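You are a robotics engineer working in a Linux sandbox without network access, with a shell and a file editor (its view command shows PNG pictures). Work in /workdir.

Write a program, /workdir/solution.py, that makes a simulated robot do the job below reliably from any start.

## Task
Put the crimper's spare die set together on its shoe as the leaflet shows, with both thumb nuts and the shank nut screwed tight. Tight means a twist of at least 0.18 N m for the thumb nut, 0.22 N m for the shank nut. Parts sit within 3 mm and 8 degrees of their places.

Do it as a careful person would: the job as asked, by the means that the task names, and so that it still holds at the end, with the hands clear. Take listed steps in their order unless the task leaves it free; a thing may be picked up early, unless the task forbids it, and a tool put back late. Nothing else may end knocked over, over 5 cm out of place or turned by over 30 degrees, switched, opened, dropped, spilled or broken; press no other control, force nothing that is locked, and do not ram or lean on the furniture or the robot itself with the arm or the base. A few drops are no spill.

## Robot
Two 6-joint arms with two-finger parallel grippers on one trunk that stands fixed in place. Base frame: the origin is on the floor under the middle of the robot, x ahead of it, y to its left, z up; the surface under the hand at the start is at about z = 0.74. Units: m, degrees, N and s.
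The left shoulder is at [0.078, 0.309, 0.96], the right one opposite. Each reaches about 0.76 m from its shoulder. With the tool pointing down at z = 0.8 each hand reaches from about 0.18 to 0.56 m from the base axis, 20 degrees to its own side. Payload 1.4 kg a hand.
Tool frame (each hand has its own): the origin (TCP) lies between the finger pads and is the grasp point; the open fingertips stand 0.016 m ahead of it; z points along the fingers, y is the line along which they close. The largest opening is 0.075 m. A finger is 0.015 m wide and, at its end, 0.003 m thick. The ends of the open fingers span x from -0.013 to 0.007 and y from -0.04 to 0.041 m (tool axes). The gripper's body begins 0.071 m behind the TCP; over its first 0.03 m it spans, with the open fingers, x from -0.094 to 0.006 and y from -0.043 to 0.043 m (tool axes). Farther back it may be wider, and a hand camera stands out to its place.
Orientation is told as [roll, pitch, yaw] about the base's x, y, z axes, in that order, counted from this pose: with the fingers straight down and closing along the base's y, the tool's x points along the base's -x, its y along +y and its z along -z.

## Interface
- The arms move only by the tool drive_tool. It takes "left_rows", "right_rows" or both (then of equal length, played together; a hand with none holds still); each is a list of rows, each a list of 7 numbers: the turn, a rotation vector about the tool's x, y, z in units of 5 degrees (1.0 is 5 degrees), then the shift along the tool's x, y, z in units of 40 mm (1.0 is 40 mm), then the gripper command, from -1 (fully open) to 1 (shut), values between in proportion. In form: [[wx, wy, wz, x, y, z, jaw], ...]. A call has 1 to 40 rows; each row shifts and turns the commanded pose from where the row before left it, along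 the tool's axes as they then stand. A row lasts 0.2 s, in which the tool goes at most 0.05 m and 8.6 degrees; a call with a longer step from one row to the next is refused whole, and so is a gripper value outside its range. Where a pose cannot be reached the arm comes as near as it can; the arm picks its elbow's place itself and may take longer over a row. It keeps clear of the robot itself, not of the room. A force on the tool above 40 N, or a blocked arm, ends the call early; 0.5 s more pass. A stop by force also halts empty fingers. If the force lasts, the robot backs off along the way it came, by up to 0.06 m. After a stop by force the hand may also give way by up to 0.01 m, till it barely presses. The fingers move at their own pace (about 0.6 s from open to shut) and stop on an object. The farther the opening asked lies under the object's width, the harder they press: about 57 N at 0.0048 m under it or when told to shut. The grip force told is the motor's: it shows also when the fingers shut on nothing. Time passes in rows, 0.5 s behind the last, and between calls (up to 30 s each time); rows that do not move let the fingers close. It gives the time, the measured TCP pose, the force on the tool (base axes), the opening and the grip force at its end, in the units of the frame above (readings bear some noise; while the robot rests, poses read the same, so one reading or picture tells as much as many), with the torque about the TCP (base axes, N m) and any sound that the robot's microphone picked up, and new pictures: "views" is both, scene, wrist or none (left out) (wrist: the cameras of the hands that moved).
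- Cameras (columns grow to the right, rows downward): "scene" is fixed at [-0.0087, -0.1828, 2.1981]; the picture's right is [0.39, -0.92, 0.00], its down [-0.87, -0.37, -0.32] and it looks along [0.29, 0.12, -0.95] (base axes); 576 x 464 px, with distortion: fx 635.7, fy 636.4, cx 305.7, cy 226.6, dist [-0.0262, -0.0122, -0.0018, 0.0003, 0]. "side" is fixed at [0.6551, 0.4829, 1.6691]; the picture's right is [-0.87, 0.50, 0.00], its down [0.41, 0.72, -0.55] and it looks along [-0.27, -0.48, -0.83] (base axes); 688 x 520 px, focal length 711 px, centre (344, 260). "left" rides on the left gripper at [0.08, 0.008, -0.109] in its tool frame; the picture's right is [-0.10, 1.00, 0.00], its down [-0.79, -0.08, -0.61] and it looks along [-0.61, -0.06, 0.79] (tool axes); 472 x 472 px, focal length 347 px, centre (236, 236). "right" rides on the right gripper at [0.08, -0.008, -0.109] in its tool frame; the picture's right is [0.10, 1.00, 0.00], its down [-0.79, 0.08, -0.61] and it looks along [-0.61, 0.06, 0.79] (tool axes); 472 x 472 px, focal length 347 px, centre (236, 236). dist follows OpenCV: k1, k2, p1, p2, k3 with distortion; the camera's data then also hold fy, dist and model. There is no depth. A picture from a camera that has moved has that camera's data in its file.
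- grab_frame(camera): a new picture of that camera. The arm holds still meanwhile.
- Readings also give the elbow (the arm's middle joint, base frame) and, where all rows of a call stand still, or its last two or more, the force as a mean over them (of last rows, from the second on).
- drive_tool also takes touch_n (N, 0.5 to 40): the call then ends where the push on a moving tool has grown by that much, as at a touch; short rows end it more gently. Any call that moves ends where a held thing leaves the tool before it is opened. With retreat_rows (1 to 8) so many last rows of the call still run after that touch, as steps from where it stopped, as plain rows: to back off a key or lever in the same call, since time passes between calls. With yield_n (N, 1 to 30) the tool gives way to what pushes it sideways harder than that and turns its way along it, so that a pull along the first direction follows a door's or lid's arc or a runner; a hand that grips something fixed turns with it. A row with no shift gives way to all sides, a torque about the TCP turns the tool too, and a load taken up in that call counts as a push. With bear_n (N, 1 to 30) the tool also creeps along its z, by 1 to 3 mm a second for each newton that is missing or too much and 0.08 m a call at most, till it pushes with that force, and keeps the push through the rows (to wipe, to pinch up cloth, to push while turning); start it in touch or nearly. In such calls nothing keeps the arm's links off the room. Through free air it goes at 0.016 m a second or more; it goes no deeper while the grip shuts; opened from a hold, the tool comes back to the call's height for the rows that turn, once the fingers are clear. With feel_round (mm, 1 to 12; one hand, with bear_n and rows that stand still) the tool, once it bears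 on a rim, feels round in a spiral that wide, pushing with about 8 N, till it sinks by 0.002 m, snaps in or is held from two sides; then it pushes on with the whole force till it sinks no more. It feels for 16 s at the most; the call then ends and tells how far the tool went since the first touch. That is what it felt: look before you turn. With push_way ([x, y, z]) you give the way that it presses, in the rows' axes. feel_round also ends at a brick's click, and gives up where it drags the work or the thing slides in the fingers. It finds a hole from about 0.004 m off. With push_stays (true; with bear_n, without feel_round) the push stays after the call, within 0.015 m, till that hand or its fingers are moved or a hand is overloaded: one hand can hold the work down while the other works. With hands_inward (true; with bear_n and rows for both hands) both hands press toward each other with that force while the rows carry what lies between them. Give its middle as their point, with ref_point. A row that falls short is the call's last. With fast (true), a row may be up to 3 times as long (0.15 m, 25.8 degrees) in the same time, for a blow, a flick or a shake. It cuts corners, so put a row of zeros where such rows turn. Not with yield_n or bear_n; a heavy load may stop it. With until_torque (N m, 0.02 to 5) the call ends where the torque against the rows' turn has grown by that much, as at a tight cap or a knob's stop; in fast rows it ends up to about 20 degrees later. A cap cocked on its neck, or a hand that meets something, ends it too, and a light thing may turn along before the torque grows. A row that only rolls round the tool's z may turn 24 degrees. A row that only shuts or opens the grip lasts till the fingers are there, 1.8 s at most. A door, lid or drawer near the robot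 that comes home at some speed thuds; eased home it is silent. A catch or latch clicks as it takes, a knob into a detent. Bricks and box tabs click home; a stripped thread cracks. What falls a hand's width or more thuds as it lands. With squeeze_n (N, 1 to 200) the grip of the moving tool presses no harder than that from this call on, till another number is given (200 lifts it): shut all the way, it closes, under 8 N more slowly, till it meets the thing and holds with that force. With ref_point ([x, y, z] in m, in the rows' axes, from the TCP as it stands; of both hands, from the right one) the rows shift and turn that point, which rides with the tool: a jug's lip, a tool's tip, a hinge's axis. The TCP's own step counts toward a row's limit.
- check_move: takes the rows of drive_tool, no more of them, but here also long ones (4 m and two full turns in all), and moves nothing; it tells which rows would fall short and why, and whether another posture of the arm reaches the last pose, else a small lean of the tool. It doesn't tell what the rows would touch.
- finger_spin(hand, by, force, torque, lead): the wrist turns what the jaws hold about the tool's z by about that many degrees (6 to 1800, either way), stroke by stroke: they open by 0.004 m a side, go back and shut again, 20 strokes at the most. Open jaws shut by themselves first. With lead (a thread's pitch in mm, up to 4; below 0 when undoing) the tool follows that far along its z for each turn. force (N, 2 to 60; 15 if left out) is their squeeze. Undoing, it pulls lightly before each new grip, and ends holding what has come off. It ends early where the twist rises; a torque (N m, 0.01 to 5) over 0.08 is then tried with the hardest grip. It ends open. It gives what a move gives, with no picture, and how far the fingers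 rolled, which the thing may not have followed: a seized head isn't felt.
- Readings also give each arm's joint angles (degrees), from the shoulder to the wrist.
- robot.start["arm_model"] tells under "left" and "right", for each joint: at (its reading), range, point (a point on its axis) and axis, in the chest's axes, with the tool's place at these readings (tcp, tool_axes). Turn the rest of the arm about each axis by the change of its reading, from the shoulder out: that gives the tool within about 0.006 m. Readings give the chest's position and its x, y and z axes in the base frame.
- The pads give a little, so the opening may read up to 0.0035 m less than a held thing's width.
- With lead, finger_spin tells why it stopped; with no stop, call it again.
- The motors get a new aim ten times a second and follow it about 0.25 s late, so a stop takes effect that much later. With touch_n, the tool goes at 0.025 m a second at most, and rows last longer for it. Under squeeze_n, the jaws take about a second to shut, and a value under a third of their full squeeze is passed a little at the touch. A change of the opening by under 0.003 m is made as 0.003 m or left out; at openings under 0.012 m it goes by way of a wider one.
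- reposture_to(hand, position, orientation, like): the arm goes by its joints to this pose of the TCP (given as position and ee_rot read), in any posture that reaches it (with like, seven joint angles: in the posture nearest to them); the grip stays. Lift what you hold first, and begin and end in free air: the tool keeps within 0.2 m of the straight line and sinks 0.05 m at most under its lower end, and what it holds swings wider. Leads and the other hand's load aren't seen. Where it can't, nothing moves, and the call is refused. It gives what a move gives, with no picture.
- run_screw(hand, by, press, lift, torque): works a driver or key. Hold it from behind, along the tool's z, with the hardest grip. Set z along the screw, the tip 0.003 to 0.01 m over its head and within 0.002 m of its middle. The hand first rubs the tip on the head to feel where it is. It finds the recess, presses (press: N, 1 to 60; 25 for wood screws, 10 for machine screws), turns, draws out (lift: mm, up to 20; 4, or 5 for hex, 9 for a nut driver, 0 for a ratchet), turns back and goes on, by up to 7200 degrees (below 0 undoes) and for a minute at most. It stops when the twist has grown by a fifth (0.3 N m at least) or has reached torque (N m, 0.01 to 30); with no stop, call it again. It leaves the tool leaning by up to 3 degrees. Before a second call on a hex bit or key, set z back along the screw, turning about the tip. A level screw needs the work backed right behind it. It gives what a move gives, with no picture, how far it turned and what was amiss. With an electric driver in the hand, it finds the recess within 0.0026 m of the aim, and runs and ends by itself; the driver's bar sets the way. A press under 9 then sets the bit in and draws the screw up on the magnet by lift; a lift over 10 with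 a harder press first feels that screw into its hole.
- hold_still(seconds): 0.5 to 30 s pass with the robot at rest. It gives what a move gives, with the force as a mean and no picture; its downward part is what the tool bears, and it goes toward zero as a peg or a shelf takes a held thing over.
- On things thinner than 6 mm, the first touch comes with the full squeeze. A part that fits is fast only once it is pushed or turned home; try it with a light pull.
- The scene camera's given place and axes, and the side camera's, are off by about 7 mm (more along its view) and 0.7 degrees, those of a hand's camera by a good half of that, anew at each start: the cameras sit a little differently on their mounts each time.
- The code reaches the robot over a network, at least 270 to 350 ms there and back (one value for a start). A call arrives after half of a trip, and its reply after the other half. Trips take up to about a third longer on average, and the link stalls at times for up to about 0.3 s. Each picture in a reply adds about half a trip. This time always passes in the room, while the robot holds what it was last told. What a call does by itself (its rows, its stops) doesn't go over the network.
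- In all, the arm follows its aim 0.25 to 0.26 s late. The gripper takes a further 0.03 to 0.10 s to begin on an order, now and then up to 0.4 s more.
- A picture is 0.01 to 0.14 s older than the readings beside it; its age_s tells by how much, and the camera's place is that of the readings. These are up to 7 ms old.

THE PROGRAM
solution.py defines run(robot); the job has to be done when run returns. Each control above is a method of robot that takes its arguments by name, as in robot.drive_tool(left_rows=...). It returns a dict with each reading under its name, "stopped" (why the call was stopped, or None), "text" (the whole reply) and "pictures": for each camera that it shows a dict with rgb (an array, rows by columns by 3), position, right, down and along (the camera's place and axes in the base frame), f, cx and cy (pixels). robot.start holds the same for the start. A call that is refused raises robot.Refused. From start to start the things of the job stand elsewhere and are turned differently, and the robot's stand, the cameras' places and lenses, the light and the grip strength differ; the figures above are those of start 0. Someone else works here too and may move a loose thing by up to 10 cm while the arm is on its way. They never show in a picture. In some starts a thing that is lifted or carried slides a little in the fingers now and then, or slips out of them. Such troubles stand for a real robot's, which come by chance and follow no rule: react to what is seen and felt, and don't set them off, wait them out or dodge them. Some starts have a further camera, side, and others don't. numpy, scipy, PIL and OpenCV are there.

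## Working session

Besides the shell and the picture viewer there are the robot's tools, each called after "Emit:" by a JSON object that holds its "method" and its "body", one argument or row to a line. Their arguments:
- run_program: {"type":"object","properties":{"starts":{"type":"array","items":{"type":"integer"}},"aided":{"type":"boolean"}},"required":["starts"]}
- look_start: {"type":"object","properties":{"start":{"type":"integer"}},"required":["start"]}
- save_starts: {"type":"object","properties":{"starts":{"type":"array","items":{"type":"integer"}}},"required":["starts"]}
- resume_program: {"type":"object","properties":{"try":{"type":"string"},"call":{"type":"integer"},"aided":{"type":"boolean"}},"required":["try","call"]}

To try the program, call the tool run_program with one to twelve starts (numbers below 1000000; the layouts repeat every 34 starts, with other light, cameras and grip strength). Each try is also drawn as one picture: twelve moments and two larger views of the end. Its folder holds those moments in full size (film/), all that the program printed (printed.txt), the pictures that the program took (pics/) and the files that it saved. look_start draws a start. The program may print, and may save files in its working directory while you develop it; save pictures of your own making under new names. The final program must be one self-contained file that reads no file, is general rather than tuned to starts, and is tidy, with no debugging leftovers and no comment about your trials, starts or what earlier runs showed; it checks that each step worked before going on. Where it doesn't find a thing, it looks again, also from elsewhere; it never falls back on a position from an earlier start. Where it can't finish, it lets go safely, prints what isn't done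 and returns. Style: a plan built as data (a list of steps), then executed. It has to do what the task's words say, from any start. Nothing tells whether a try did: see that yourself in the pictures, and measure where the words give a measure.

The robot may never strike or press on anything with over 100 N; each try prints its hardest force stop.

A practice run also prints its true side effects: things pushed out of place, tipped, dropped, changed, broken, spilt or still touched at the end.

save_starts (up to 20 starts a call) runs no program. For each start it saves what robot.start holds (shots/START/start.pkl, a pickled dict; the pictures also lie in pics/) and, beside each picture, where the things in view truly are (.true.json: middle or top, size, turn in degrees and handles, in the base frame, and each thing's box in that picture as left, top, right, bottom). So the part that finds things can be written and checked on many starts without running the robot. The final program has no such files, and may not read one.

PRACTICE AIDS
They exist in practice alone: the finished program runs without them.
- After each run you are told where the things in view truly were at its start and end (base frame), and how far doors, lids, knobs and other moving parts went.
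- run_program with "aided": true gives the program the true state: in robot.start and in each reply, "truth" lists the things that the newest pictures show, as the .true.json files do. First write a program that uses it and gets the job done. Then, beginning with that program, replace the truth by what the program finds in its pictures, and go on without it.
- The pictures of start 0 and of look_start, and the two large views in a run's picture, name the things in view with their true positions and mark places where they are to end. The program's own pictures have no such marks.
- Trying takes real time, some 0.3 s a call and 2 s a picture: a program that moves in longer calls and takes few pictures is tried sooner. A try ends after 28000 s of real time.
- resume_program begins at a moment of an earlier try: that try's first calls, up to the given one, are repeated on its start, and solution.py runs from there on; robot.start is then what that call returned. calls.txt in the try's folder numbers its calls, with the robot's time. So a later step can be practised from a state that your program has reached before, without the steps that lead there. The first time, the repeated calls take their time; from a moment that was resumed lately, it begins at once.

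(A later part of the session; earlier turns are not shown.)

```bash
cd /workdir && cat parts/10_geometry.py parts/20_shapes.py parts/25_kinds.py
```

```text
"""Put the crimper's die set together on its shoe.

The hand cameras measure every part by fitting its edges.  One Kalman filter holds those
measurements together with the errors of the arms' readings.  A planner picks hands and grips
(setting a part down in between where it has to be turned over or passed on), and each step of
PLAN is checked in a picture before the next begins.
"""
import heapq
import itertools
from contextlib import suppress
from dataclasses import dataclass, field
from functools import cached_property, partial

import cv2
import numpy as np
from scipy.spatial import ConvexHull
from scipy.spatial.transform import Rotation

MM = 0.001
DEG = np.pi / 180
TABLE = 0.74
X, Y, Z = np.eye(3)
CHANCE = np.random.default_rng(0)


class Trouble(Exception):
    """Something did not go as meant; the step may be tried anew."""


class Lost(Trouble):
    """A part is nowhere to be seen, so it is of no use to try again."""


class Blocked(Trouble):
    """A part cannot be taken from where it lies."""


# ------------------------------------------------------------------ geometry

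def rotation(vector):
    return cv2.Rodrigues(np.asarray(vector, float))[0]


def pose(R=np.eye(3), p=(0, 0, 0)):
    T = np.eye(4)
    T[:3, :3], T[:3, 3] = R, p
    return T


def turned(axis, degrees):
    return pose(rotation(axis * degrees * DEG))


def shifted(x=0.0, y=0.0, z=0.0):
    return pose(p=(x, y, z))


def invert(T):
    return pose(T[:3, :3].T, -T[:3, :3].T @ T[:3, 3])


def apply(T, points):
    return points @ T[:3, :3].T + T[:3, 3]


def nudge(T, step):
    """T shifted by step[:3] and turned about its own origin by step[3:]."""
    return pose(rotation(step[3:]) @ T[:3, :3], T[:3, 3] + step[:3])


def gap(A, B):
    """The step that nudges B onto A."""
    return np.r_[A[:3, 3] - B[:3, 3], Rotation.from_matrix(A[:3, :3] @ B[:3, :3].T).as_rotvec()]


def skew(v):
    return np.array([[0, -v[2], v[1]], [v[2], 0, -v[0]], [-v[1], v[0], 0]])


def length(v):
    return float(np.linalg.norm(v))


def spread(mm, degrees):
    """Covariance of a pose from its standard deviations."""
    return np.diag(np.r_[np.broadcast_to(mm, 3) * MM, np.broadcast_to(degrees, 3) * DEG] ** 2)


def twice(R):
    """R acting on both halves of a step."""
    return np.kron(np.eye(2), R)


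def recast(covariance, R=np.eye(3), lever=np.zeros(3)):
    """The covariance of a pose in turned axes, and for an origin that lies further out by lever."""
    A = twice(R) @ np.block([[np.eye(3), -skew(lever)], [np.zeros((3, 3)), np.eye(3)]])
    return A @ covariance @ A.T


def raised(T, mm):
    return shifted(z=mm * MM) @ T


# ------------------------------------------------------------------ kinematics

FINGERS_DOWN = np.diag([-1.0, 1.0, -1.0])
ARM_BASE = {"left": np.array([0.06, 0.3, 0.96]), "right": np.array([0.06, -0.3, 0.96])}
SHOULDER, UPPER_ARM, FOREARM, WRIST_LINK, ELBOW_KINK = 0.02, 0.264, 0.25224, 0.074, 13.761 * DEG
WRIST_TO_TOOL = np.array([0.0442, 0.0, 0.1663])
JOINT_LOW = np.array([-100, -40, 26, -88, -88, -118]) * DEG
JOINT_HIGH = np.array([100, 118, 152, 88, 88, 118]) * DEG


def backed(T, mm):
    """The tool drawn back from a part: upward, but along the faces between its fingers."""
    way = Z - T[2, 1] * T[:3, 1]
    return shifted(*way / length(way) * mm * MM) @ T


def tool_axes(heading, tilt):
    """The tool facing along heading, with its fingers swung forward by tilt (degrees)."""
    return rotation(Z * heading * DEG) @ rotation(-Y * tilt * DEG) @ FINGERS_DOWN


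def chain(side, q):
    """The tool's pose, and a point on and the direction of each joint's axis."""
    swing = rotation(Z * q[0])
    slopes = np.cumsum([q[1], q[2] - ELBOW_KINK, q[3] + ELBOW_KINK])
    links = np.c_[np.sin(slopes), np.zeros(3), np.cos(slopes)] * [[UPPER_ARM], [FOREARM], [WRIST_LINK]]
    points = ARM_BASE[side] + np.cumsum([np.zeros(3), X * SHOULDER, *links, np.zeros(3)], axis=0) @ swing.T
    wrist = swing @ rotation(Y * (slopes[2] - np.pi))
    R = wrist @ rotation(X * q[4]) @ FINGERS_DOWN @ rotation(Z * q[5])
    axes = np.array([Z, swing[:, 1], swing[:, 1], swing[:, 1], wrist[:, 0], R[:, 2]])
    return pose(R, points[5] + R @ WRIST_TO_TOOL), points, axes


def forward(side, q):
    return chain(side, q)[0]


def inverse(side, T):
    """Joint angles that put the tool at T, or None if it is too far."""
    wrist = T[:3, 3] - T[:3, :3] @ WRIST_TO_TOOL - ARM_BASE[side]
    swing = np.arctan2(wrist[1], wrist[0])
    R = rotation(-Z * swing) @ T[:3, :3]
    lean = np.arcsin(np.clip(R[1, 2], -1, 1))
    slope = np.pi + np.arctan2(-R[0, 2], -R[2, 2])
    out = np.hypot(wrist[0], wrist[1]) - SHOULDER - WRIST_LINK * np.sin(slope)
    up = wrist[2] - WRIST_LINK * np.cos(slope)
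    cosine = (out ** 2 + up ** 2 - UPPER_ARM ** 2 - FOREARM ** 2) / (2 * UPPER_ARM * FOREARM)
    if abs(cosine) > 1:
        return None
    bend = np.arccos(cosine)
    shoulder = np.arctan2(out, up) - np.arctan2(FOREARM * np.sin(bend), UPPER_ARM + FOREARM * cosine)
    elbow = bend + ELBOW_KINK
    return np.array([swing, shoulder, elbow, slope - shoulder - elbow, lean, np.arctan2(R[1, 0], R[1, 1])])


# ------------------------------------------------------------------ shapes

class Solid:
    """A convex body."""

    def __init__(self, corners):
        self.corners = np.array(corners, float) * MM
        hull = ConvexHull(self.corners)
        self.planes, self.triangles = np.unique(hull.equations.round(7), axis=0), self.corners[hull.simplices]

    def skin(self, spacing):
        """Points all over the surface, about spacing mm apart."""
        points = []
        for triangle in self.triangles:
            steps = int(np.linalg.norm(triangle - np.roll(triangle, 1, axis=0), axis=1).max() / MM / spacing * 2) + 1
            shares = [(i, j, steps - i - j) for i in range(steps + 1) for j in range(steps + 1 - i)]
            points.append(np.array(shares) @ triangle / steps)
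        points = np.vstack(points)
        return np.vstack([self.corners, points[np.unique(np.round(points / MM / spacing), axis=0, return_index=True)[1]]])

    def contains(self, points, depth=0.0):
        return (points @ self.planes[:, :3].T + self.planes[:, 3] < -depth).all(axis=1)

    def crossed(self, eye, points, grown):
        """Which sight lines from eye to points pass through the body."""
        room = grown - self.planes[:, :3] @ eye - self.planes[:, 3]
        rate = (points - eye) @ self.planes[:, :3].T + 1e-12
        reach = room / rate
        enters = np.where(rate < 0, reach, 0).max(axis=1)
        leaves = np.where(rate > 0, reach, 1).min(axis=1)
        return enters < np.minimum(leaves, 1)


class Shape:
    """Edges to look for in pictures, and solids that hide things and are in the way.  Built in mm.

    Clarity is the share of the edges that can be expected to show, roughness how far the true ones stray from them.
    """

    def __init__(self, spacing, clarity=1.0, roughness=0.0):
        self.spacing, self.clarity, self.roughness = spacing, clarity, roughness
        self.edges, self.flanks, self.solids = [], [], []
        self.samples = np.zeros((0, 10))

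    def _edge(self, points, tangents, facing=0.0):
        """An edge that is sunk into the solid shows only from the side that its slope is facing."""
        number = np.full(len(points), len(self.edges))
        self.edges.append(points)
        self.samples = np.vstack([self.samples, np.c_[points * MM, tangents + 0 * points, number, facing + 0 * points]])
        return self

    def line(self, *corners, facing=0.0):
        for a, b in zip(np.array(corners[:-1], float), np.array(corners[1:], float)):
            count = max(2, round(length(b - a) / self.spacing))
            self._edge(a + np.outer((np.arange(count) + 0.5) / count, b - a), (b - a) / length(b - a), facing)
        return self

    def loop(self, corners):
        return self.line(*corners, corners[0])

    def ring(self, radius, z, x=0, y=0, sunk=0):
        angles = np.linspace(0, 2 * np.pi, max(14, int(2 * np.pi * radius / min(self.spacing, 2))), endpoint=False)
        outward = np.c_[np.cos(angles), np.sin(angles), 0 * angles]
        return self._edge(radius * outward + (x, y, z - sunk), np.cross(Z, outward), sunk * Z - abs(sunk) * outward)

    def hole(self, radius, chamfer, z, x=0, y=0):
        """Both rims of a hole's mouth; the chamfer is negative in a face that looks down."""
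        return self.ring(radius + abs(chamfer), z, x, y).ring(radius, z, x, y, chamfer)

    def solid(self, corners):
        self.solids.append(Solid(corners))
        return self

    def block(self, xs, ys, zs):
        return self.solid(list(itertools.product(xs, ys, zs)))

    def box(self, xs, ys, zs):
        corners = [(xs[0], ys[0]), (xs[1], ys[0]), (xs[1], ys[1]), (xs[0], ys[1])]
        for z in zs:
            self.loop([(x, y, z) for x, y in corners])
        for x, y in corners:
            self.line((x, y, zs[0]), (x, y, zs[1]))
        return self.block(xs, ys, zs)

    def round_solid(self, profile, x=0, y=0):
        angles = np.linspace(0, 2 * np.pi, 24, endpoint=False)
        return self.solid([(x + radius * np.cos(a), y + radius * np.sin(a), z) for a in angles for radius, z in profile])

    def lathe(self, *profile, x=0, y=0):
        """A convex round body, from corners (radius, z) that go from its foot up."""
        for radius, z in profile:
            self.ring(radius, z, x, y)
        for (radius, low), (other, high) in zip(profile, profile[1:]):
            if radius == other:
                heights = np.arange(low + 0.5, high, min(self.spacing, 2))
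                self.flanks.append((np.array([x, y]) * MM, radius * MM, heights * MM))
        return self.round_solid(profile, x, y)

    @cached_property
    def corners(self):
        return np.vstack([solid.corners for solid in self.solids])

    @cached_property
    def points(self):
        return self.skin(6)

    def skin(self, spacing):
        return np.vstack([solid.skin(spacing) for solid in self.solids])

    def contains(self, points, depth=0.0):
        return np.any([solid.contains(points, depth) for solid in self.solids], axis=0)

    def hides(self, eye, points, grown):
        hidden = np.zeros(len(points), bool)
        for solid in self.solids:
            hidden |= solid.crossed(eye, points, grown)
        return hidden

    def outline(self, eye):
        """Rows of point, tangent and edge number, for the edges that show from eye."""
        rows = [self.samples]
        for centre, radius, heights in self.flanks:
            towards = eye[:2] - centre
            half = np.arccos(min(1.0, radius / length(towards)))
            for sign in (-1, 1):
                angle = np.arctan2(towards[1], towards[0]) + sign * half
                x, y = centre + radius * np.array([np.cos(angle), np.sin(angle)])
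                rows.append([(x, y, z, 0, 0, 1, len(self.edges) + len(rows), 0, 0, 0) for z in heights])
        rows = np.vstack(rows)
        faced = ((eye - rows[:, :3]) * rows[:, 7:]).sum(axis=1) >= 0
        return rows[faced & ~self.hides(eye, rows[:, :3] + rows[:, 7:] * MM, -0.12 * MM)]


def shoe_shape():
    shape = Shape(3).box((-100, 100), (-46, 46), (0, SHOE_TOP)).hole(4.3, 1, SHOE_TOP, 0, PIN_LINE)
    corners = np.array([(-1, -1, 0), (1, -1, 0), (1, 1, 0), (-1, 1, 0), (-1, -1, 0)])
    shape.line(*(corners * (21.4, 19.4, 0) + (0, DIE_LINE, SHOE_TOP)))
    for ends in np.stack([corners[:-1], corners[1:]], axis=1):
        shape.line(*(ends * (20.4, 18.4, 0) + (0, DIE_LINE, SHOE_TOP - 1)), facing=Z - ends.mean(axis=0))
    for sign in (-1, 1):
        shape.hole(8.15, 1, SHOE_TOP, sign * PILLAR_OFFSET, DIE_LINE)
        shape.lathe((3, SHOE_TOP), (3, STUD_TOP - 1), (2, STUD_TOP), x=sign * STUD_OFFSET, y=DIE_LINE)
        shape.block((sign * 100, sign * 122), (-11, 11), (0, 11))
    return shape


def block_shape():
    half = [(20, 0), (20, 5.6), (12, 5.6), (12, 23), (3.7, 23), (3.7, 18)]
    profile = half + [(-x, z) for x, z in half[::-1]]
    shape = Shape(1.8).block((-20, 20), (-18, 18), (0, 5.6)).block((-12, 12), (-18, 18), (0, 18))
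    for sign in (-1, 1):
        shape.loop([(x, sign * 18, z) for x, z in profile]).block((sign * 3.7, sign * 12), (-18, 18), (0, 23))
    for x, z in profile:
        shape.line((x, -18, z), (x, 18, z))
    return shape


def plate_shape():
    shape = Shape(3).box((-96, 96), (-20, 20), (0, 12)).lathe((10.1, 12), (10.1, 20)).hole(5.3, 0.9, 20)
    return shape.hole(8.5, 0.5, 12, -PILLAR_OFFSET).hole(8.5, 0.5, 12, PILLAR_OFFSET)


def rest_shape():
    shape = Shape(3, 0.9).box((-70, 70), (-12, 12), (0, 6))
    return shape.box((-52, -36), (-28, 28), (0, 14)).box((36, 52), (-28, 28), (0, 14))


def leaflet_shape():
    face = [(-210, 0, 2), (210, 0, 2), (210, 148, 265), (-210, 148, 265)]
    return Shape(6).loop(face).solid(face + [(x, y, 0) for x in (-210, 210) for y in (0, 190)])


def fingers_shape(width):
    """The fingers in the tool's frame at this opening, as the hand's camera sees them."""
    shape = Shape(2.5).block((-20, 9), (-90, 90), (-100, -55))
    for sign in (-1, 1):
        face = width / MM / 2 + 0.7
        inner = [(x, sign * face, z) for x, z in ((-9.5, 12.3), (-16.8, 6), (-28.5, -12), (-41, -32))]
        outer = [(7, sign * (face + y), z) for y, z in ((1.8, 13.3), (5.8, -10), (14.3, -32))]
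        root = [(7, sign * face, -58), (7, sign * (face + 32), -58), (-70, sign * face, -58)]
        shape.line(*inner).line((7, sign * face, 13.3), *outer)
        shape.solid(inner[:3] + outer[:2] + [(7, sign * face, 13.3), (7, sign * face, -12)])
        shape.solid(inner[2:] + outer[1:] + [(7, sign * face, -10)] + root)
    return shape


SHOE_TOP, STUD_TOP, DIE_LINE, PIN_LINE, STUD_OFFSET, PILLAR_OFFSET = 24, 43, 6, -31, 31, 76
SHOE_FACE = Shape(9).block((-97, 97), (-43, 43), (SHOE_TOP - 1, SHOE_TOP))
LEAFLET_FACE = np.array([(x, 148 * up, 265 * up) for x in range(-195, 196, 15) for up in (0.05, 0.2, 0.5, 0.9)]) * MM
LEAFLET_FOOT = np.array([(x, -15, 0) for x in range(-195, 196, 15)]
                        + [(x, 0.56 * z, z) for x in (-225, 225) for z in range(0, 141, 20)]) * MM
SHAPES = {
    "shoe": shoe_shape(),
    "leaflet": leaflet_shape(),
    "holder": Shape(4).box((-75, 75), (-65, 65), (0, 28)),
    "board": Shape(4).box((-105, 105), (-75, 75), (0, 8)),
    "rest": rest_shape(),
    "carton": Shape(5).box((-70, 70), (-50, 50), (0, 60)),
    "die block": block_shape(),
    "clamp": Shape(1.5).box((-18, 18), (-14, 14), (0, 10)).hole(3.3, 0.8, 10).hole(3.3, -0.8, 0),
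    "thumb nut": Shape(1.5).lathe((7.5, 0), (7.5, 5)).lathe((11.8, 4.8), (12.5, 5.5), (12.5, 13.3), (11.8, 14))
                           .ring(3.3, 0).ring(3.3, 14),
    "stop pin": Shape(1, 0.95).lathe((2.8, 0), (4, 1.2), (4, 13)).lathe((7, 13), (7, 26), (6.1, 27)),
    "pillar": Shape(2).lathe((6, 0), (8, 2.5), (8, 90.5), (6, 93)),
    "spring": Shape(1.5, roughness=1.5).lathe((12.8, 2), (12.8, 43)).ring(9, 2).ring(9, 43),
    "punch plate": plate_shape(),
    "punch": Shape(1.2, 0.82).lathe((2.8, 0), (2.8, 10)).lathe((2.8, 10), (4.9, 14), (4.9, 37))
                       .lathe((8, 37), (8, 46.2), (7.2, 47)),
    "shank nut": Shape(1.5, 0.86).lathe((15.8, 0), (17, 1.3), (17, 21), (15, 23)).lathe((7.9, 23), (7.9, 42), (7, 43))
                           .ring(12.8, 0),
}


# ------------------------------------------------------------------ kinds of things

@dataclass
class Pinch:
    """A place to take a part, in its frame (mm): the fingers meet at centre, along axis."""
    centre: tuple
    axis: np.ndarray
    width: float
    depths: tuple = (8, 4)
    cost: float = 0.0
    round: bool = True


@dataclass(eq=False)
class Grip:
    """The tool's pose in a part's frame."""
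    T: np.ndarray
    pinch: Pinch
    cost: float


@dataclass(eq=False)
class Kind:
    """A kind of thing.  It may rest upright or turned by one of topples; the first usual of these are common."""
    name: str
    shape: Shape
    colours: tuple
    pinches: tuple = ()
    round: bool = False
    reversible: bool = False
    shiny: bool = False
    weight: float = 0.0
    topples: tuple = ()
    usual: int = 1

    @cached_property
    def middle(self):
        return (self.shape.corners.min(axis=0) + self.shape.corners.max(axis=0)) / 2

    @cached_property
    def radius(self):
        return np.linalg.norm(self.shape.corners - self.middle, axis=1).max()

    @property
    def large(self):
        return self.radius > 0.06

    def grounded(self, R):
        """The pose in which the part, turned by R, touches a level surface with its middle over the origin."""
        T = pose(R) @ shifted(*-self.middle)
        return shifted(z=-apply(T, self.shape.corners)[:, 2].min()) @ T

    @cached_property
    def rests(self):
        """The poses in which the part lies on a level surface; upright first."""
        return [self.grounded(rotation(axis * angle * DEG)) for axis, angle in ((Y, 0), *self.topples)]

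    @cached_property
    def grips(self):
        grips = []
        for pinch, angle, aside in itertools.product(self.pinches, range(0, 360, 5), (0, 4)):
            along = rotation(pinch.axis * angle * DEG) @ (X if pinch.axis[2] else -Z)
            R = np.c_[np.cross(pinch.axis, along), pinch.axis, along]
            for rank, depth in enumerate(pinch.depths):
                T = pose(R, (pinch.centre - R @ (aside, 0, FINGERTIP - depth)) * MM)
                hand = apply(T, hand_at((pinch.width + 1.5) * MM))
                if not self.shape.contains(hand).any():
                    grips.append(Grip(T, pinch, pinch.cost + 0.5 * rank + 0.08 * aside))
        return grips

    def equivalents(self, T):
        """The poses in which the part looks just as it does at T."""
        if not self.round:
            poses = [T, T @ turned(Z, 180)]
        elif abs(T[2, 2]) > 0.95:
            poses = [T @ turned(Z, angle) for angle in range(0, 360, 15)]
        else:
            level = np.arctan2(T[2, 1], T[2, 0]) / DEG
            poses = [T @ turned(Z, level), T @ turned(Z, level + 180)]
        over = shifted(*2 * self.middle) @ turned(Y, 180)
        return poses + [U @ over for U in poses if self.reversible]

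    def miss(self, T, upright):
        """How far the part at T is from an upright pose: aside and above in mm, and turned in degrees."""
        step = min((gap(U, upright) for U in self.equivalents(T)), key=lambda step: length(step[3:]))
        return length(step[:2]) / MM, step[2] / MM, length(step[3:5] if self.round else step[3:]) / DEG


SHOE = Kind("shoe", SHAPES["shoe"], ("grey",))
LEAFLET = Kind("leaflet", SHAPES["leaflet"], ("grey", "wood"))
HOLDER = Kind("holder", SHAPES["holder"], ("wood",))
BOARD = Kind("board", SHAPES["board"], ("wood",))
REST = Kind("rest", SHAPES["rest"], ("wood",))
CARTON = Kind("carton", SHAPES["carton"], ("wood", "yellow", "grey"))
BLOCK = Kind("die block", SHAPES["die block"], ("grey",),
             (Pinch((0, 0, 16), X, 24, (6, 3), 0, False), Pinch((0, 0, 12), Y, 36, (6, 3), 0.3, False)),
             shiny=True, weight=1.8, topples=((X, 90), (Y, 180), (Y, 114)))
CLAMP = Kind("clamp", SHAPES["clamp"], ("grey",),
             (Pinch((0, 0, 7), Y, 28, (3.5, 2), 0, False), Pinch((0, 0, 7), X, 36, (3.5, 2), 0, False),
              Pinch((11, 0, 7), Y, 28, (2.5,), 1.2, False), Pinch((0, 7, 7), X, 36, (2.5,), 1.2, False)),
             reversible=True, weight=0.75, topples=((X, 90), (Y, 90)))
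THUMB_NUT = Kind("thumb nut", SHAPES["thumb nut"], ("yellow", "wood", "grey"), (Pinch((0, 0, 10), Y, 24.6, (4, 2)),),
                 round=True, weight=0.4, topples=((Y, 180), (Y, 90)))
PIN = Kind("stop pin", SHAPES["stop pin"], ("red",), (Pinch((0, 0, 21), Y, 14, (5, 3)),),
           round=True, weight=0.1, topples=((Y, 90), (Y, 77), (Y, 180)), usual=3)
PILLAR = Kind("pillar", SHAPES["pillar"], ("grey",), (Pinch((0, 0, 78), Y, 16, (10, 4)),),
              round=True, reversible=True, shiny=True, weight=1.4, topples=((Y, 90),))
SPRING = Kind("spring", SHAPES["spring"], ("yellow",), (Pinch((0, 0, 33), Y, 26, (10, 6)),),
              round=True, reversible=True, weight=0.4, topples=((Y, 90),))
PLATE = Kind("punch plate", SHAPES["punch plate"], ("blue",),
             (Pinch((0, 0, 8), Y, 40, (4.5, 3), 0, False),
              *(Pinch((0, 0, 18), rotation(Z * angle * DEG) @ X, 20.4, (2.3,), 4.0) for angle in range(-60, 61, 20))),
             weight=3.0, topples=((X, 20), (X, -20)), usual=3)
PUNCH = Kind("punch", SHAPES["punch"], ("grey",), (Pinch((0, 0, 42), Y, 16, (4, 2)),),
             round=True, shiny=True, weight=0.3, topples=((Y, 82), (Y, 180)))
SHANK_NUT = Kind("shank nut", SHAPES["shank nut"], ("grey",),
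                 (Pinch((0, 0, 14), Y, 34, (8, 4)), Pinch((0, 0, 36), Y, 15.8, (7, 4), 0.3),
                  Pinch((0, 0, 21.5), Z, 43, (8, 4), 2.0, False)),
                 round=True, weight=0.9, topples=((Y, 91), (Y, 114), (Y, 180)), usual=3)
FIXTURES = (SHOE, LEAFLET, HOLDER, BOARD, REST, CARTON)
PARTS = (PLATE, SPRING, SPRING, PILLAR, PILLAR, SHANK_NUT, BLOCK, CLAMP, CLAMP, THUMB_NUT, THUMB_NUT, PIN, PUNCH)
```

```bash
cd /workdir && cat parts/30_pictures.py parts/40_estimate.py
```

```text
# ------------------------------------------------------------------ pictures

def halve(image):
    even = image[:image.shape[0] // 2 * 2, :image.shape[1] // 2 * 2].astype(np.float32)
    return cv2.resize(even, None, fx=0.5, fy=0.5, interpolation=cv2.INTER_AREA)


@dataclass
class Match:
    """A shape fitted to a picture: its pose before the camera and what the edges tell about it."""
    T: np.ndarray
    information: np.ndarray = field(default_factory=lambda: np.zeros((6, 6)))
    pull: np.ndarray = field(default_factory=lambda: np.zeros(6))
    support: float = 0.0
    count: int = 0


class Picture:
    """One picture.  All poses here are in its camera's frame."""

    EDGE_NOISE, EDGE_BIAS = 0.7, 0.3
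    MAT = np.array([-0.77, 0.06])
    TINTS = (("mat", (-0.7, 0.05)), ("grey", (-0.05, 0.06)), ("blue", (-0.45, 0.55)), ("blue", (-0.8, 0.38)),
             ("red", (0.9, 0.0)), ("wood", (0.2, -0.26)), ("yellow", (0.1, -0.62)), ("yellow", (0.3, -1.2)))

    def __init__(self, shot):
        self.rgb = shot["rgb"]
        self.image = cv2.GaussianBlur(self.rgb.astype(np.float32), (0, 0), 0.6)
        self.focal = np.array([shot["f"], shot.get("fy", shot["f"])])
        self.centre = np.array([shot["cx"], shot["cy"]]) - 0.5
        self.distortion = np.array(shot.get("dist", np.zeros(5)), float)
        self.free = np.ones(self.rgb.shape[:2], bool)

    @cached_property
    def halved(self):
        (f, fy), (cx, cy) = self.focal / 2, (self.centre + 0.5) / 2
        picture = Picture(dict(rgb=halve(self.rgb), f=f, fy=fy, cx=cx, cy=cy, dist=self.distortion))
        picture.free = halve(self.free) > 0.9
        return picture

    def suited(self, shape, T):
        """This picture, made so coarse that the knurls or coils of a shape at T do not pass for its edges."""
        distance = max(length(apply(T, shape.corners.mean(axis=0))), 0.1)
        return self.halved.suited(shape, T) if shape.roughness * MM * self.focal[0] > 1.4 * distance else self

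    @cached_property
    def tint(self):
        """How much redder and bluer than green each pixel is, less the colour cast that shows on the mat."""
        level = np.log(cv2.GaussianBlur(self.rgb.astype(np.float32), (0, 0), 0.8) + 6)
        tint = level[..., ::2] - level[..., 1:2]
        some, mat = tint[::4, ::4].reshape(-1, 2), self.MAT
        for _ in range(5):
            mat = np.median([*some[np.linalg.norm(some - mat, axis=1) < 0.25], *[self.MAT] * 200], axis=0)
        return tint - 0.9 * (mat - self.MAT)

    @cached_property
    def colours(self):
        """A mask for each colour."""
        nearest = np.linalg.norm(self.tint[:, :, None] - np.array([tint for _, tint in self.TINTS]), axis=3).argmin(axis=2)
        names = np.array([name for name, _ in self.TINTS])
        return {name: (names == name)[nearest] for name in set(names)}

    def _distorted(self, flat):
        k1, k2, p1, p2, k3 = self.distortion
        x, y = flat[..., 0], flat[..., 1]
        r = np.minimum(x * x + y * y, 1)
        gain = 1 + r * (k1 + r * (k2 + r * k3))
        return np.stack([x * gain + 2 * p1 * x * y + p2 * (r + 2 * x * x),
                         y * gain + 2 * p2 * x * y + p1 * (r + 2 * y * y)], axis=-1)

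    def project(self, points):
        flat = points[..., :2] / np.maximum(points[..., 2:], 0.005)
        return (self._distorted(flat) if self.distortion.any() else flat) * self.focal + self.centre

    def ray(self, pixel):
        flat = (np.asarray(pixel) - self.centre) / self.focal
        return np.r_[2 * flat - self._distorted(flat), 1]

    def shows(self, pixels, border=3):
        rows, columns = self.free.shape
        u, v = np.round(pixels).astype(int).T
        inside = (u >= border) & (u < columns - border) & (v >= border) & (v < rows - border)
        return inside & self.free[np.clip(v, 0, rows - 1), np.clip(u, 0, columns - 1)]

    def silhouette(self, shape, T, grown=0):
        mask = np.zeros(self.free.shape, np.uint8)
        for solid in shape.solids:
            corners = apply(T, solid.corners)
            if corners[:, 2].max() > 0.02:
                pixels = np.clip(self.project(corners), -4000, 4000)
                cv2.fillConvexPoly(mask, cv2.convexHull(np.round(pixels * 4).astype(np.int32)), 1, shift=2)
        if grown:
            disc = cv2.getStructuringElement(cv2.MORPH_ELLIPSE, (2 * abs(grown) + 1,) * 2)
            mask = cv2.dilate(mask, disc) if grown > 0 else cv2.erode(mask, disc)
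        return mask > 0

    def _traced(self, outline, T):
        """Places, pixels and pixel normals of an outline's points, and which of them can be used."""
        points = apply(T, outline[:, :3])
        pixels = self.project(points)
        along = self.project(points + outline[:, 3:6] @ T[:3, :3].T * 1e-4) - pixels
        size = np.linalg.norm(along, axis=1) + 1e-12
        usable = self.shows(pixels) & (points[:, 2] > 0.02) & (size * points[:, 2] > 0.25e-4 * self.focal[0])
        return points, pixels, np.c_[-along[:, 1], along[:, 0]] / size[:, None], usable

    def visible(self, shape, T, others=()):
        outline = shape.outline(invert(T)[:3, 3])
        outline = outline[self._traced(outline, T)[3]]
        for other, U in others:
            back = invert(U)
            outline = outline[~other.hides(back[:3, 3], apply(back @ T, outline[:, :3]), -0.3 * MM)]
        return outline

    def drawn(self, shape, T):
        """The pixels along a shape's edges."""
        outline, mask = self.visible(shape, T), np.zeros(self.free.shape, np.uint8)
        ends = outline[:, None, :3] + outline[:, None, 3:6] * [[-0.5], [0.5]] * shape.spacing * MM
        cv2.polylines(mask, list(np.round(self.project(apply(T, ends))).astype(np.int32)), False, 1, 3)
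        return mask > 0

    def framed(self, shape, T):
        """The share of a shape's outline that is neither outside the picture nor behind the fingers."""
        points = apply(T, shape.outline(invert(T)[:3, 3])[:, :3])
        return np.mean(self.shows(self.project(points)) & (points[:, 2] > 0.02)) if len(points) else 0.0

    def _nearest_edges(self, pixels, normals, blur):
        """Distance along each normal to the likeliest edge, and how clear and how parallel that edge is."""
        offsets = np.arange(-int(2 * blur + 2), int(2 * blur + 2) + 0.1, 0.5)
        lines = pixels[:, None] + offsets[:, None] * normals[:, None]
        along = 1.2 * np.c_[normals[:, 1], -normals[:, 0]][:, None]
        left, middle, right = (cv2.remap(self.image, (lines + k * along).astype(np.float32), None, cv2.INTER_CUBIC,
                                         borderMode=cv2.BORDER_REPLICATE) for k in (-1, 0, 1))
        profile = (left + middle + right) / 3
        slope = np.linalg.norm(profile[:, 2:] - profile[:, :-2], axis=2)
        before, here, after = slope[:, :-2], slope[:, 1:-1], slope[:, 2:]
        worth = ((here >= before) & (here > after)) * here / (here + 12) * np.exp(-0.5 * (offsets[2:-2] / blur) ** 2)
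        best = np.arange(len(pixels)), worth.argmax(axis=1)
        a, b, c = before[best], here[best], after[best]
        fraction = np.clip(0.25 * (a - c) / np.minimum(a - 2 * b + c, -1e-6), -0.25, 0.25)
        grain = 6 + 0.15 * profile[:, 2:-2][best].mean(axis=1)
        askew = 0.5 * ((left - right)[:, 2:-2][best] ** 2).sum(axis=1)
        return offsets[2:-2][best[1]] + fraction, (worth[best] > 0) * b * b / (b * b + grain + askew)

    def fit(self, shape, expected, covariance, others=(), start=None, blurs=(3, 2, 2, 1.2, 1, 1)):
        """Pull the shape onto the picture's edges, held back by what was expected."""
        T = expected if start is None else start
        stiffness = np.linalg.inv(covariance + spread(0.01, 0.01))
        for turn, blur in enumerate(blurs):
            if turn % 3 == 0:
                outline = self.visible(shape, T, others)
                if len(outline) < 10:
                    return Match(T)
                members = outline[:, 6, None] == np.unique(outline[:, 6])
            points, pixels, normals, usable = self._traced(outline, T)
            offsets, trust = self._nearest_edges(pixels, normals, blur)
            scaled = normals * self.focal
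            push = np.c_[scaled, -(scaled * points[:, :2]).sum(axis=1) / points[:, 2]] / points[:, 2:]
            J = np.c_[push, np.cross(points - T[:3, 3], push), offsets]
            back, step = stiffness @ gap(expected, T), np.zeros(6)
            for _ in range(3):
                misses = offsets - J[:, :6] @ step
                weights = trust * usable / (1 + (misses / (0.6 * blur)) ** 2) ** 2 / self.EDGE_NOISE ** 2
                weighted = J * weights[:, None]
                shared = members.T @ weighted
                normal = J.T @ weighted - shared.T @ (shared / (weights @ members + self.EDGE_BIAS ** -2)[:, None])
                step = np.linalg.solve(normal[:6, :6] + stiffness, normal[:6, 6] + back)
            T = nudge(T, step)
        support = np.mean(trust * np.exp(-0.5 * ((offsets - J[:, :6] @ step) / 0.7) ** 2)) / shape.clarity
        return Match(T, normal[:6, :6], normal[:6, 6] - normal[:6, :6] @ step, support, len(outline))

    @cached_property
    def edge_maps(self):
        """For eight directions, how clearly each pixel lies on an edge across that direction."""
        gx, gy = (cv2.Sobel(self.image, -1, *order) / 8 for order in ((1, 0), (0, 1)))
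        xx, xy, yy = (gx * gx).sum(axis=2), (gx * gy).sum(axis=2), (gy * gy).sum(axis=2)
        power = xx + yy + 1e-6
        strength = np.sqrt(power) / (np.sqrt(power) + 6) * self.free
        maps = []
        for angle in np.arange(8) * np.pi / 8:
            c, s = np.cos(angle), np.sin(angle)
            share = (c * c * xx + 2 * c * s * xy + s * s * yy) / power
            maps.append(cv2.GaussianBlur((strength * (share ** 4 - 0.25)).astype(np.float32), (0, 0), 1.3))
        return maps

    def slide(self, shape, T, reach, others=(), reward=None):
        """Slide the shape over the picture by up to reach pixels; gives the best agreement and its pose.

        Its edges count, and if reward is given, also what that map holds for the pixels it covers.
        """
        outline = self.visible(shape, T, others)
        if len(outline) < 10:
            return 0.0, T
        points, pixels, normals, _ = self._traced(outline, T)
        directions = np.round(np.arctan2(normals[:, 1], normals[:, 0]) * 8 / np.pi) % 8
        marks = list(dict.fromkeys(map(tuple, np.c_[np.round(pixels) - reach, directions].astype(int).tolist())))
        some, size = marks[::1 + len(marks) // 120], 2 * reach + 1
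        total = np.zeros((size, size), np.float32)
        for u, v, direction in some:
            patch = self.edge_maps[direction][max(v, 0):v + size, max(u, 0):u + size]
            total[max(-v, 0):, max(-u, 0):][:patch.shape[0], :patch.shape[1]] += patch
        total *= len(marks) ** 0.5 / len(some)
        cover = self.silhouette(shape, T).astype(np.uint8) if reward is not None else None
        if cover is not None and cover.any():
            u, v, width, height = cv2.boundingRect(cover)
            total += cv2.matchTemplate(np.pad(reward, reach)[v:v + height + 2 * reach, u:u + width + 2 * reach],
                                       cover[v:v + height, u:u + width].astype(np.float32), cv2.TM_CCORR)
        moved = np.array(np.unravel_index(total.argmax(), total.shape))[::-1] - reach
        old = points.mean(axis=0)
        new = old + np.r_[moved / self.focal * old[2], 0]
        return total.max(), pose(rotation(np.cross(old, new) / length(old) / length(new))) @ T

    def locate(self, shape, expected, covariance, others=()):
        """Fit the shape, trying it in many poses first where it is only roughly known."""
        distance = max(expected[2, 3], 0.08)
        reach = 3 * np.sqrt(np.linalg.eigvalsh(covariance[:2, :2])[-1]) * self.focal[0] / distance
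        size = np.abs(shape.samples[:, :3]).max() * self.focal[0] / distance
        warp = size * (np.sqrt(np.trace(covariance[3:, 3:])) + np.sqrt(covariance[2, 2]) / distance)
        starts = [expected]
        if reach > 4 or warp > 3:
            steps = CHANCE.multivariate_normal(np.zeros(6), covariance, int(min(40, 2 * warp)))
            steps[:, :2] = steps[:, 2:3] * expected[:2, 3] / distance
            tried = [self.slide(shape, nudge(expected, step), int(min(reach + 2, 100)), others)
                     for step in [np.zeros(6), *steps]]
            starts += [T for _, T in sorted(tried, key=lambda entry: -entry[0])[:3]]
        matches = [self.fit(shape, expected, covariance, others, start) for start in starts]
        return max(matches, key=lambda match: match.support * match.count ** 0.5)


# ------------------------------------------------------------------ the filter

STATES = 180


class Frame:
    """A pose relative to a parent, whose error is six of the filter's states."""

    size = 6

    def __init__(self):
        self.parent, self.T, self.states = None, np.eye(4), None

    def placed(self):
        """The pose in the base frame, and the twist that each state gives it."""
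        above, J = self.parent.placed() if self.parent else (np.eye(4), np.zeros((6, STATES)))
        T, R = above @ self.T, above[:3, :3]
        J[:, self.states] = np.block([[R, skew(T[:3, 3]) @ R], [np.zeros((3, 3)), R]])
        return T, J

    @property
    def pose(self):
        return self.parent.pose @ self.T if self.parent else self.T

    def correct(self, step):
        self.T = nudge(self.T, step)


class Joints:
    """An arm's tool frame.  Each joint's reading is off by an offset, a slope, backlash and a drift."""

    size = 24
    MIDDLE = np.array([0, 30, 90, 50, 0, 0]) * DEG
    OFFSET = np.array([1.5, 1.8, 2.2, 2.8, 2.8, 2.8]) * DEG
    SLOPE = np.array([0.025, 0.02, 0.02, 0.025, 0.025, 0.006])
    BACKLASH = np.array([0.17, 0.02, 0.0, 0.02, 0.08, 0.1]) * DEG
    DRIFT = np.array([0.12, 0.18, 0.2, 0.3, 0.3, 0.3]) * DEG
    DRIFT_TRAVEL = 60 * DEG
    PRIOR = np.diag(np.r_[OFFSET, SLOPE, np.full(6, 0.08 * DEG), DRIFT] ** 2)

    def __init__(self, side, reading):
        self.side, self.reading, self.heading, self.states = side, reading, np.zeros(6), None
        self.terms = np.array([np.zeros(6), np.zeros(6), self.BACKLASH, np.zeros(6)])

    def _weights(self, q, heading):
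        drift = np.exp(-length(q - self.reading) / self.DRIFT_TRAVEL)
        return np.array([np.ones(6), q - self.MIDDLE, -heading, np.full(6, drift)])

    def true(self, reading, heading):
        """The true angles at this reading, with the joints last moved the ways of heading."""
        return reading + (self._weights(reading, heading) * self.terms).sum(axis=0)

    def reading_for(self, q, heading=np.zeros(6)):
        rough = q - self.terms[0] - self.terms[1] * (q - self.MIDDLE)
        return rough + q - self.true(rough, heading)

    @property
    def q(self):
        return self.true(self.reading, self.heading)

    @property
    def pose(self):
        return forward(self.side, self.q)

    def placed(self):
        T, points, axes = chain(self.side, self.q)
        J = np.zeros((6, STATES))
        J[:, self.states] = (np.tile(np.c_[np.cross(points, axes), axes].T, 4)
                             * self._weights(self.reading, self.heading).ravel())
        return T, J

    def correct(self, step):
        self.terms += step.reshape(4, 6)


class Filter:
    """A Kalman filter over the errors of all frames."""

    def __init__(self):
        self.frames, self.P = [], np.zeros((STATES, STATES))

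    def add(self, frame, covariance=0.0):
        first = sum(other.size for other in self.frames)
        frame.states = slice(first, first + frame.size)
        self.P[frame.states, frame.states] = covariance
        self.frames.append(frame)
        return frame

    def attach(self, frame, parent, T, covariance):
        """Start afresh on a frame, at T in its parent's frame."""
        frame.parent, frame.T = parent, T
        self.P[frame.states] = self.P[:, frame.states] = 0
        self.P[frame.states, frame.states] = covariance

    def loosen(self, frame, covariance):
        self.P[frame.states, frame.states] += covariance

    def moved(self, joints, reading):
        """Take a new reading of an arm; the farther it went, the less is known of its drift."""
        kept = np.exp(-length(reading - joints.reading) / joints.DRIFT_TRAVEL)
        drift = slice(joints.states.stop - 6, joints.states.stop)
        joints.reading = reading
        joints.terms[3] *= kept
        self.P[drift] *= kept
        self.P[:, drift] *= kept
        self.P[drift, drift] += np.diag((1 - kept ** 2) * joints.DRIFT ** 2 + (0.04 * DEG) ** 2)

    @staticmethod
    def _relative(T, J, viewer):
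        V, K = viewer.placed()
        H = J - K
        H[:3] -= skew(T[:3, 3]) @ H[3:]
        return invert(V) @ T, twice(V[:3, :3].T) @ H

    def expect(self, frame, viewer):
        """Where frame should be as seen from viewer, and the covariance of that."""
        T, H = self._relative(*frame.placed(), viewer)
        return T, H @ self.P @ H.T

    def haze(self, T, viewer):
        """The covariance with which viewer sees an exact pose of the base frame."""
        H = self._relative(T, 0.0, viewer)[1]
        return H @ self.P @ H.T

    def update(self, frame, camera, match):
        total = np.zeros(STATES)
        for _ in range(3):
            T, H = self._relative(*frame.placed(), camera)
            gain = self.P @ H.T @ np.linalg.inv(np.eye(6) + match.information @ H @ self.P @ H.T)
            step = gain @ (match.pull + match.information @ (gap(match.T, T) + H @ total)) - total
            total += step
            for each in self.frames:
                each.correct(step[each.states])
        self.P -= gain @ match.information @ H @ self.P
        self.P = (self.P + self.P.T) / 2
```

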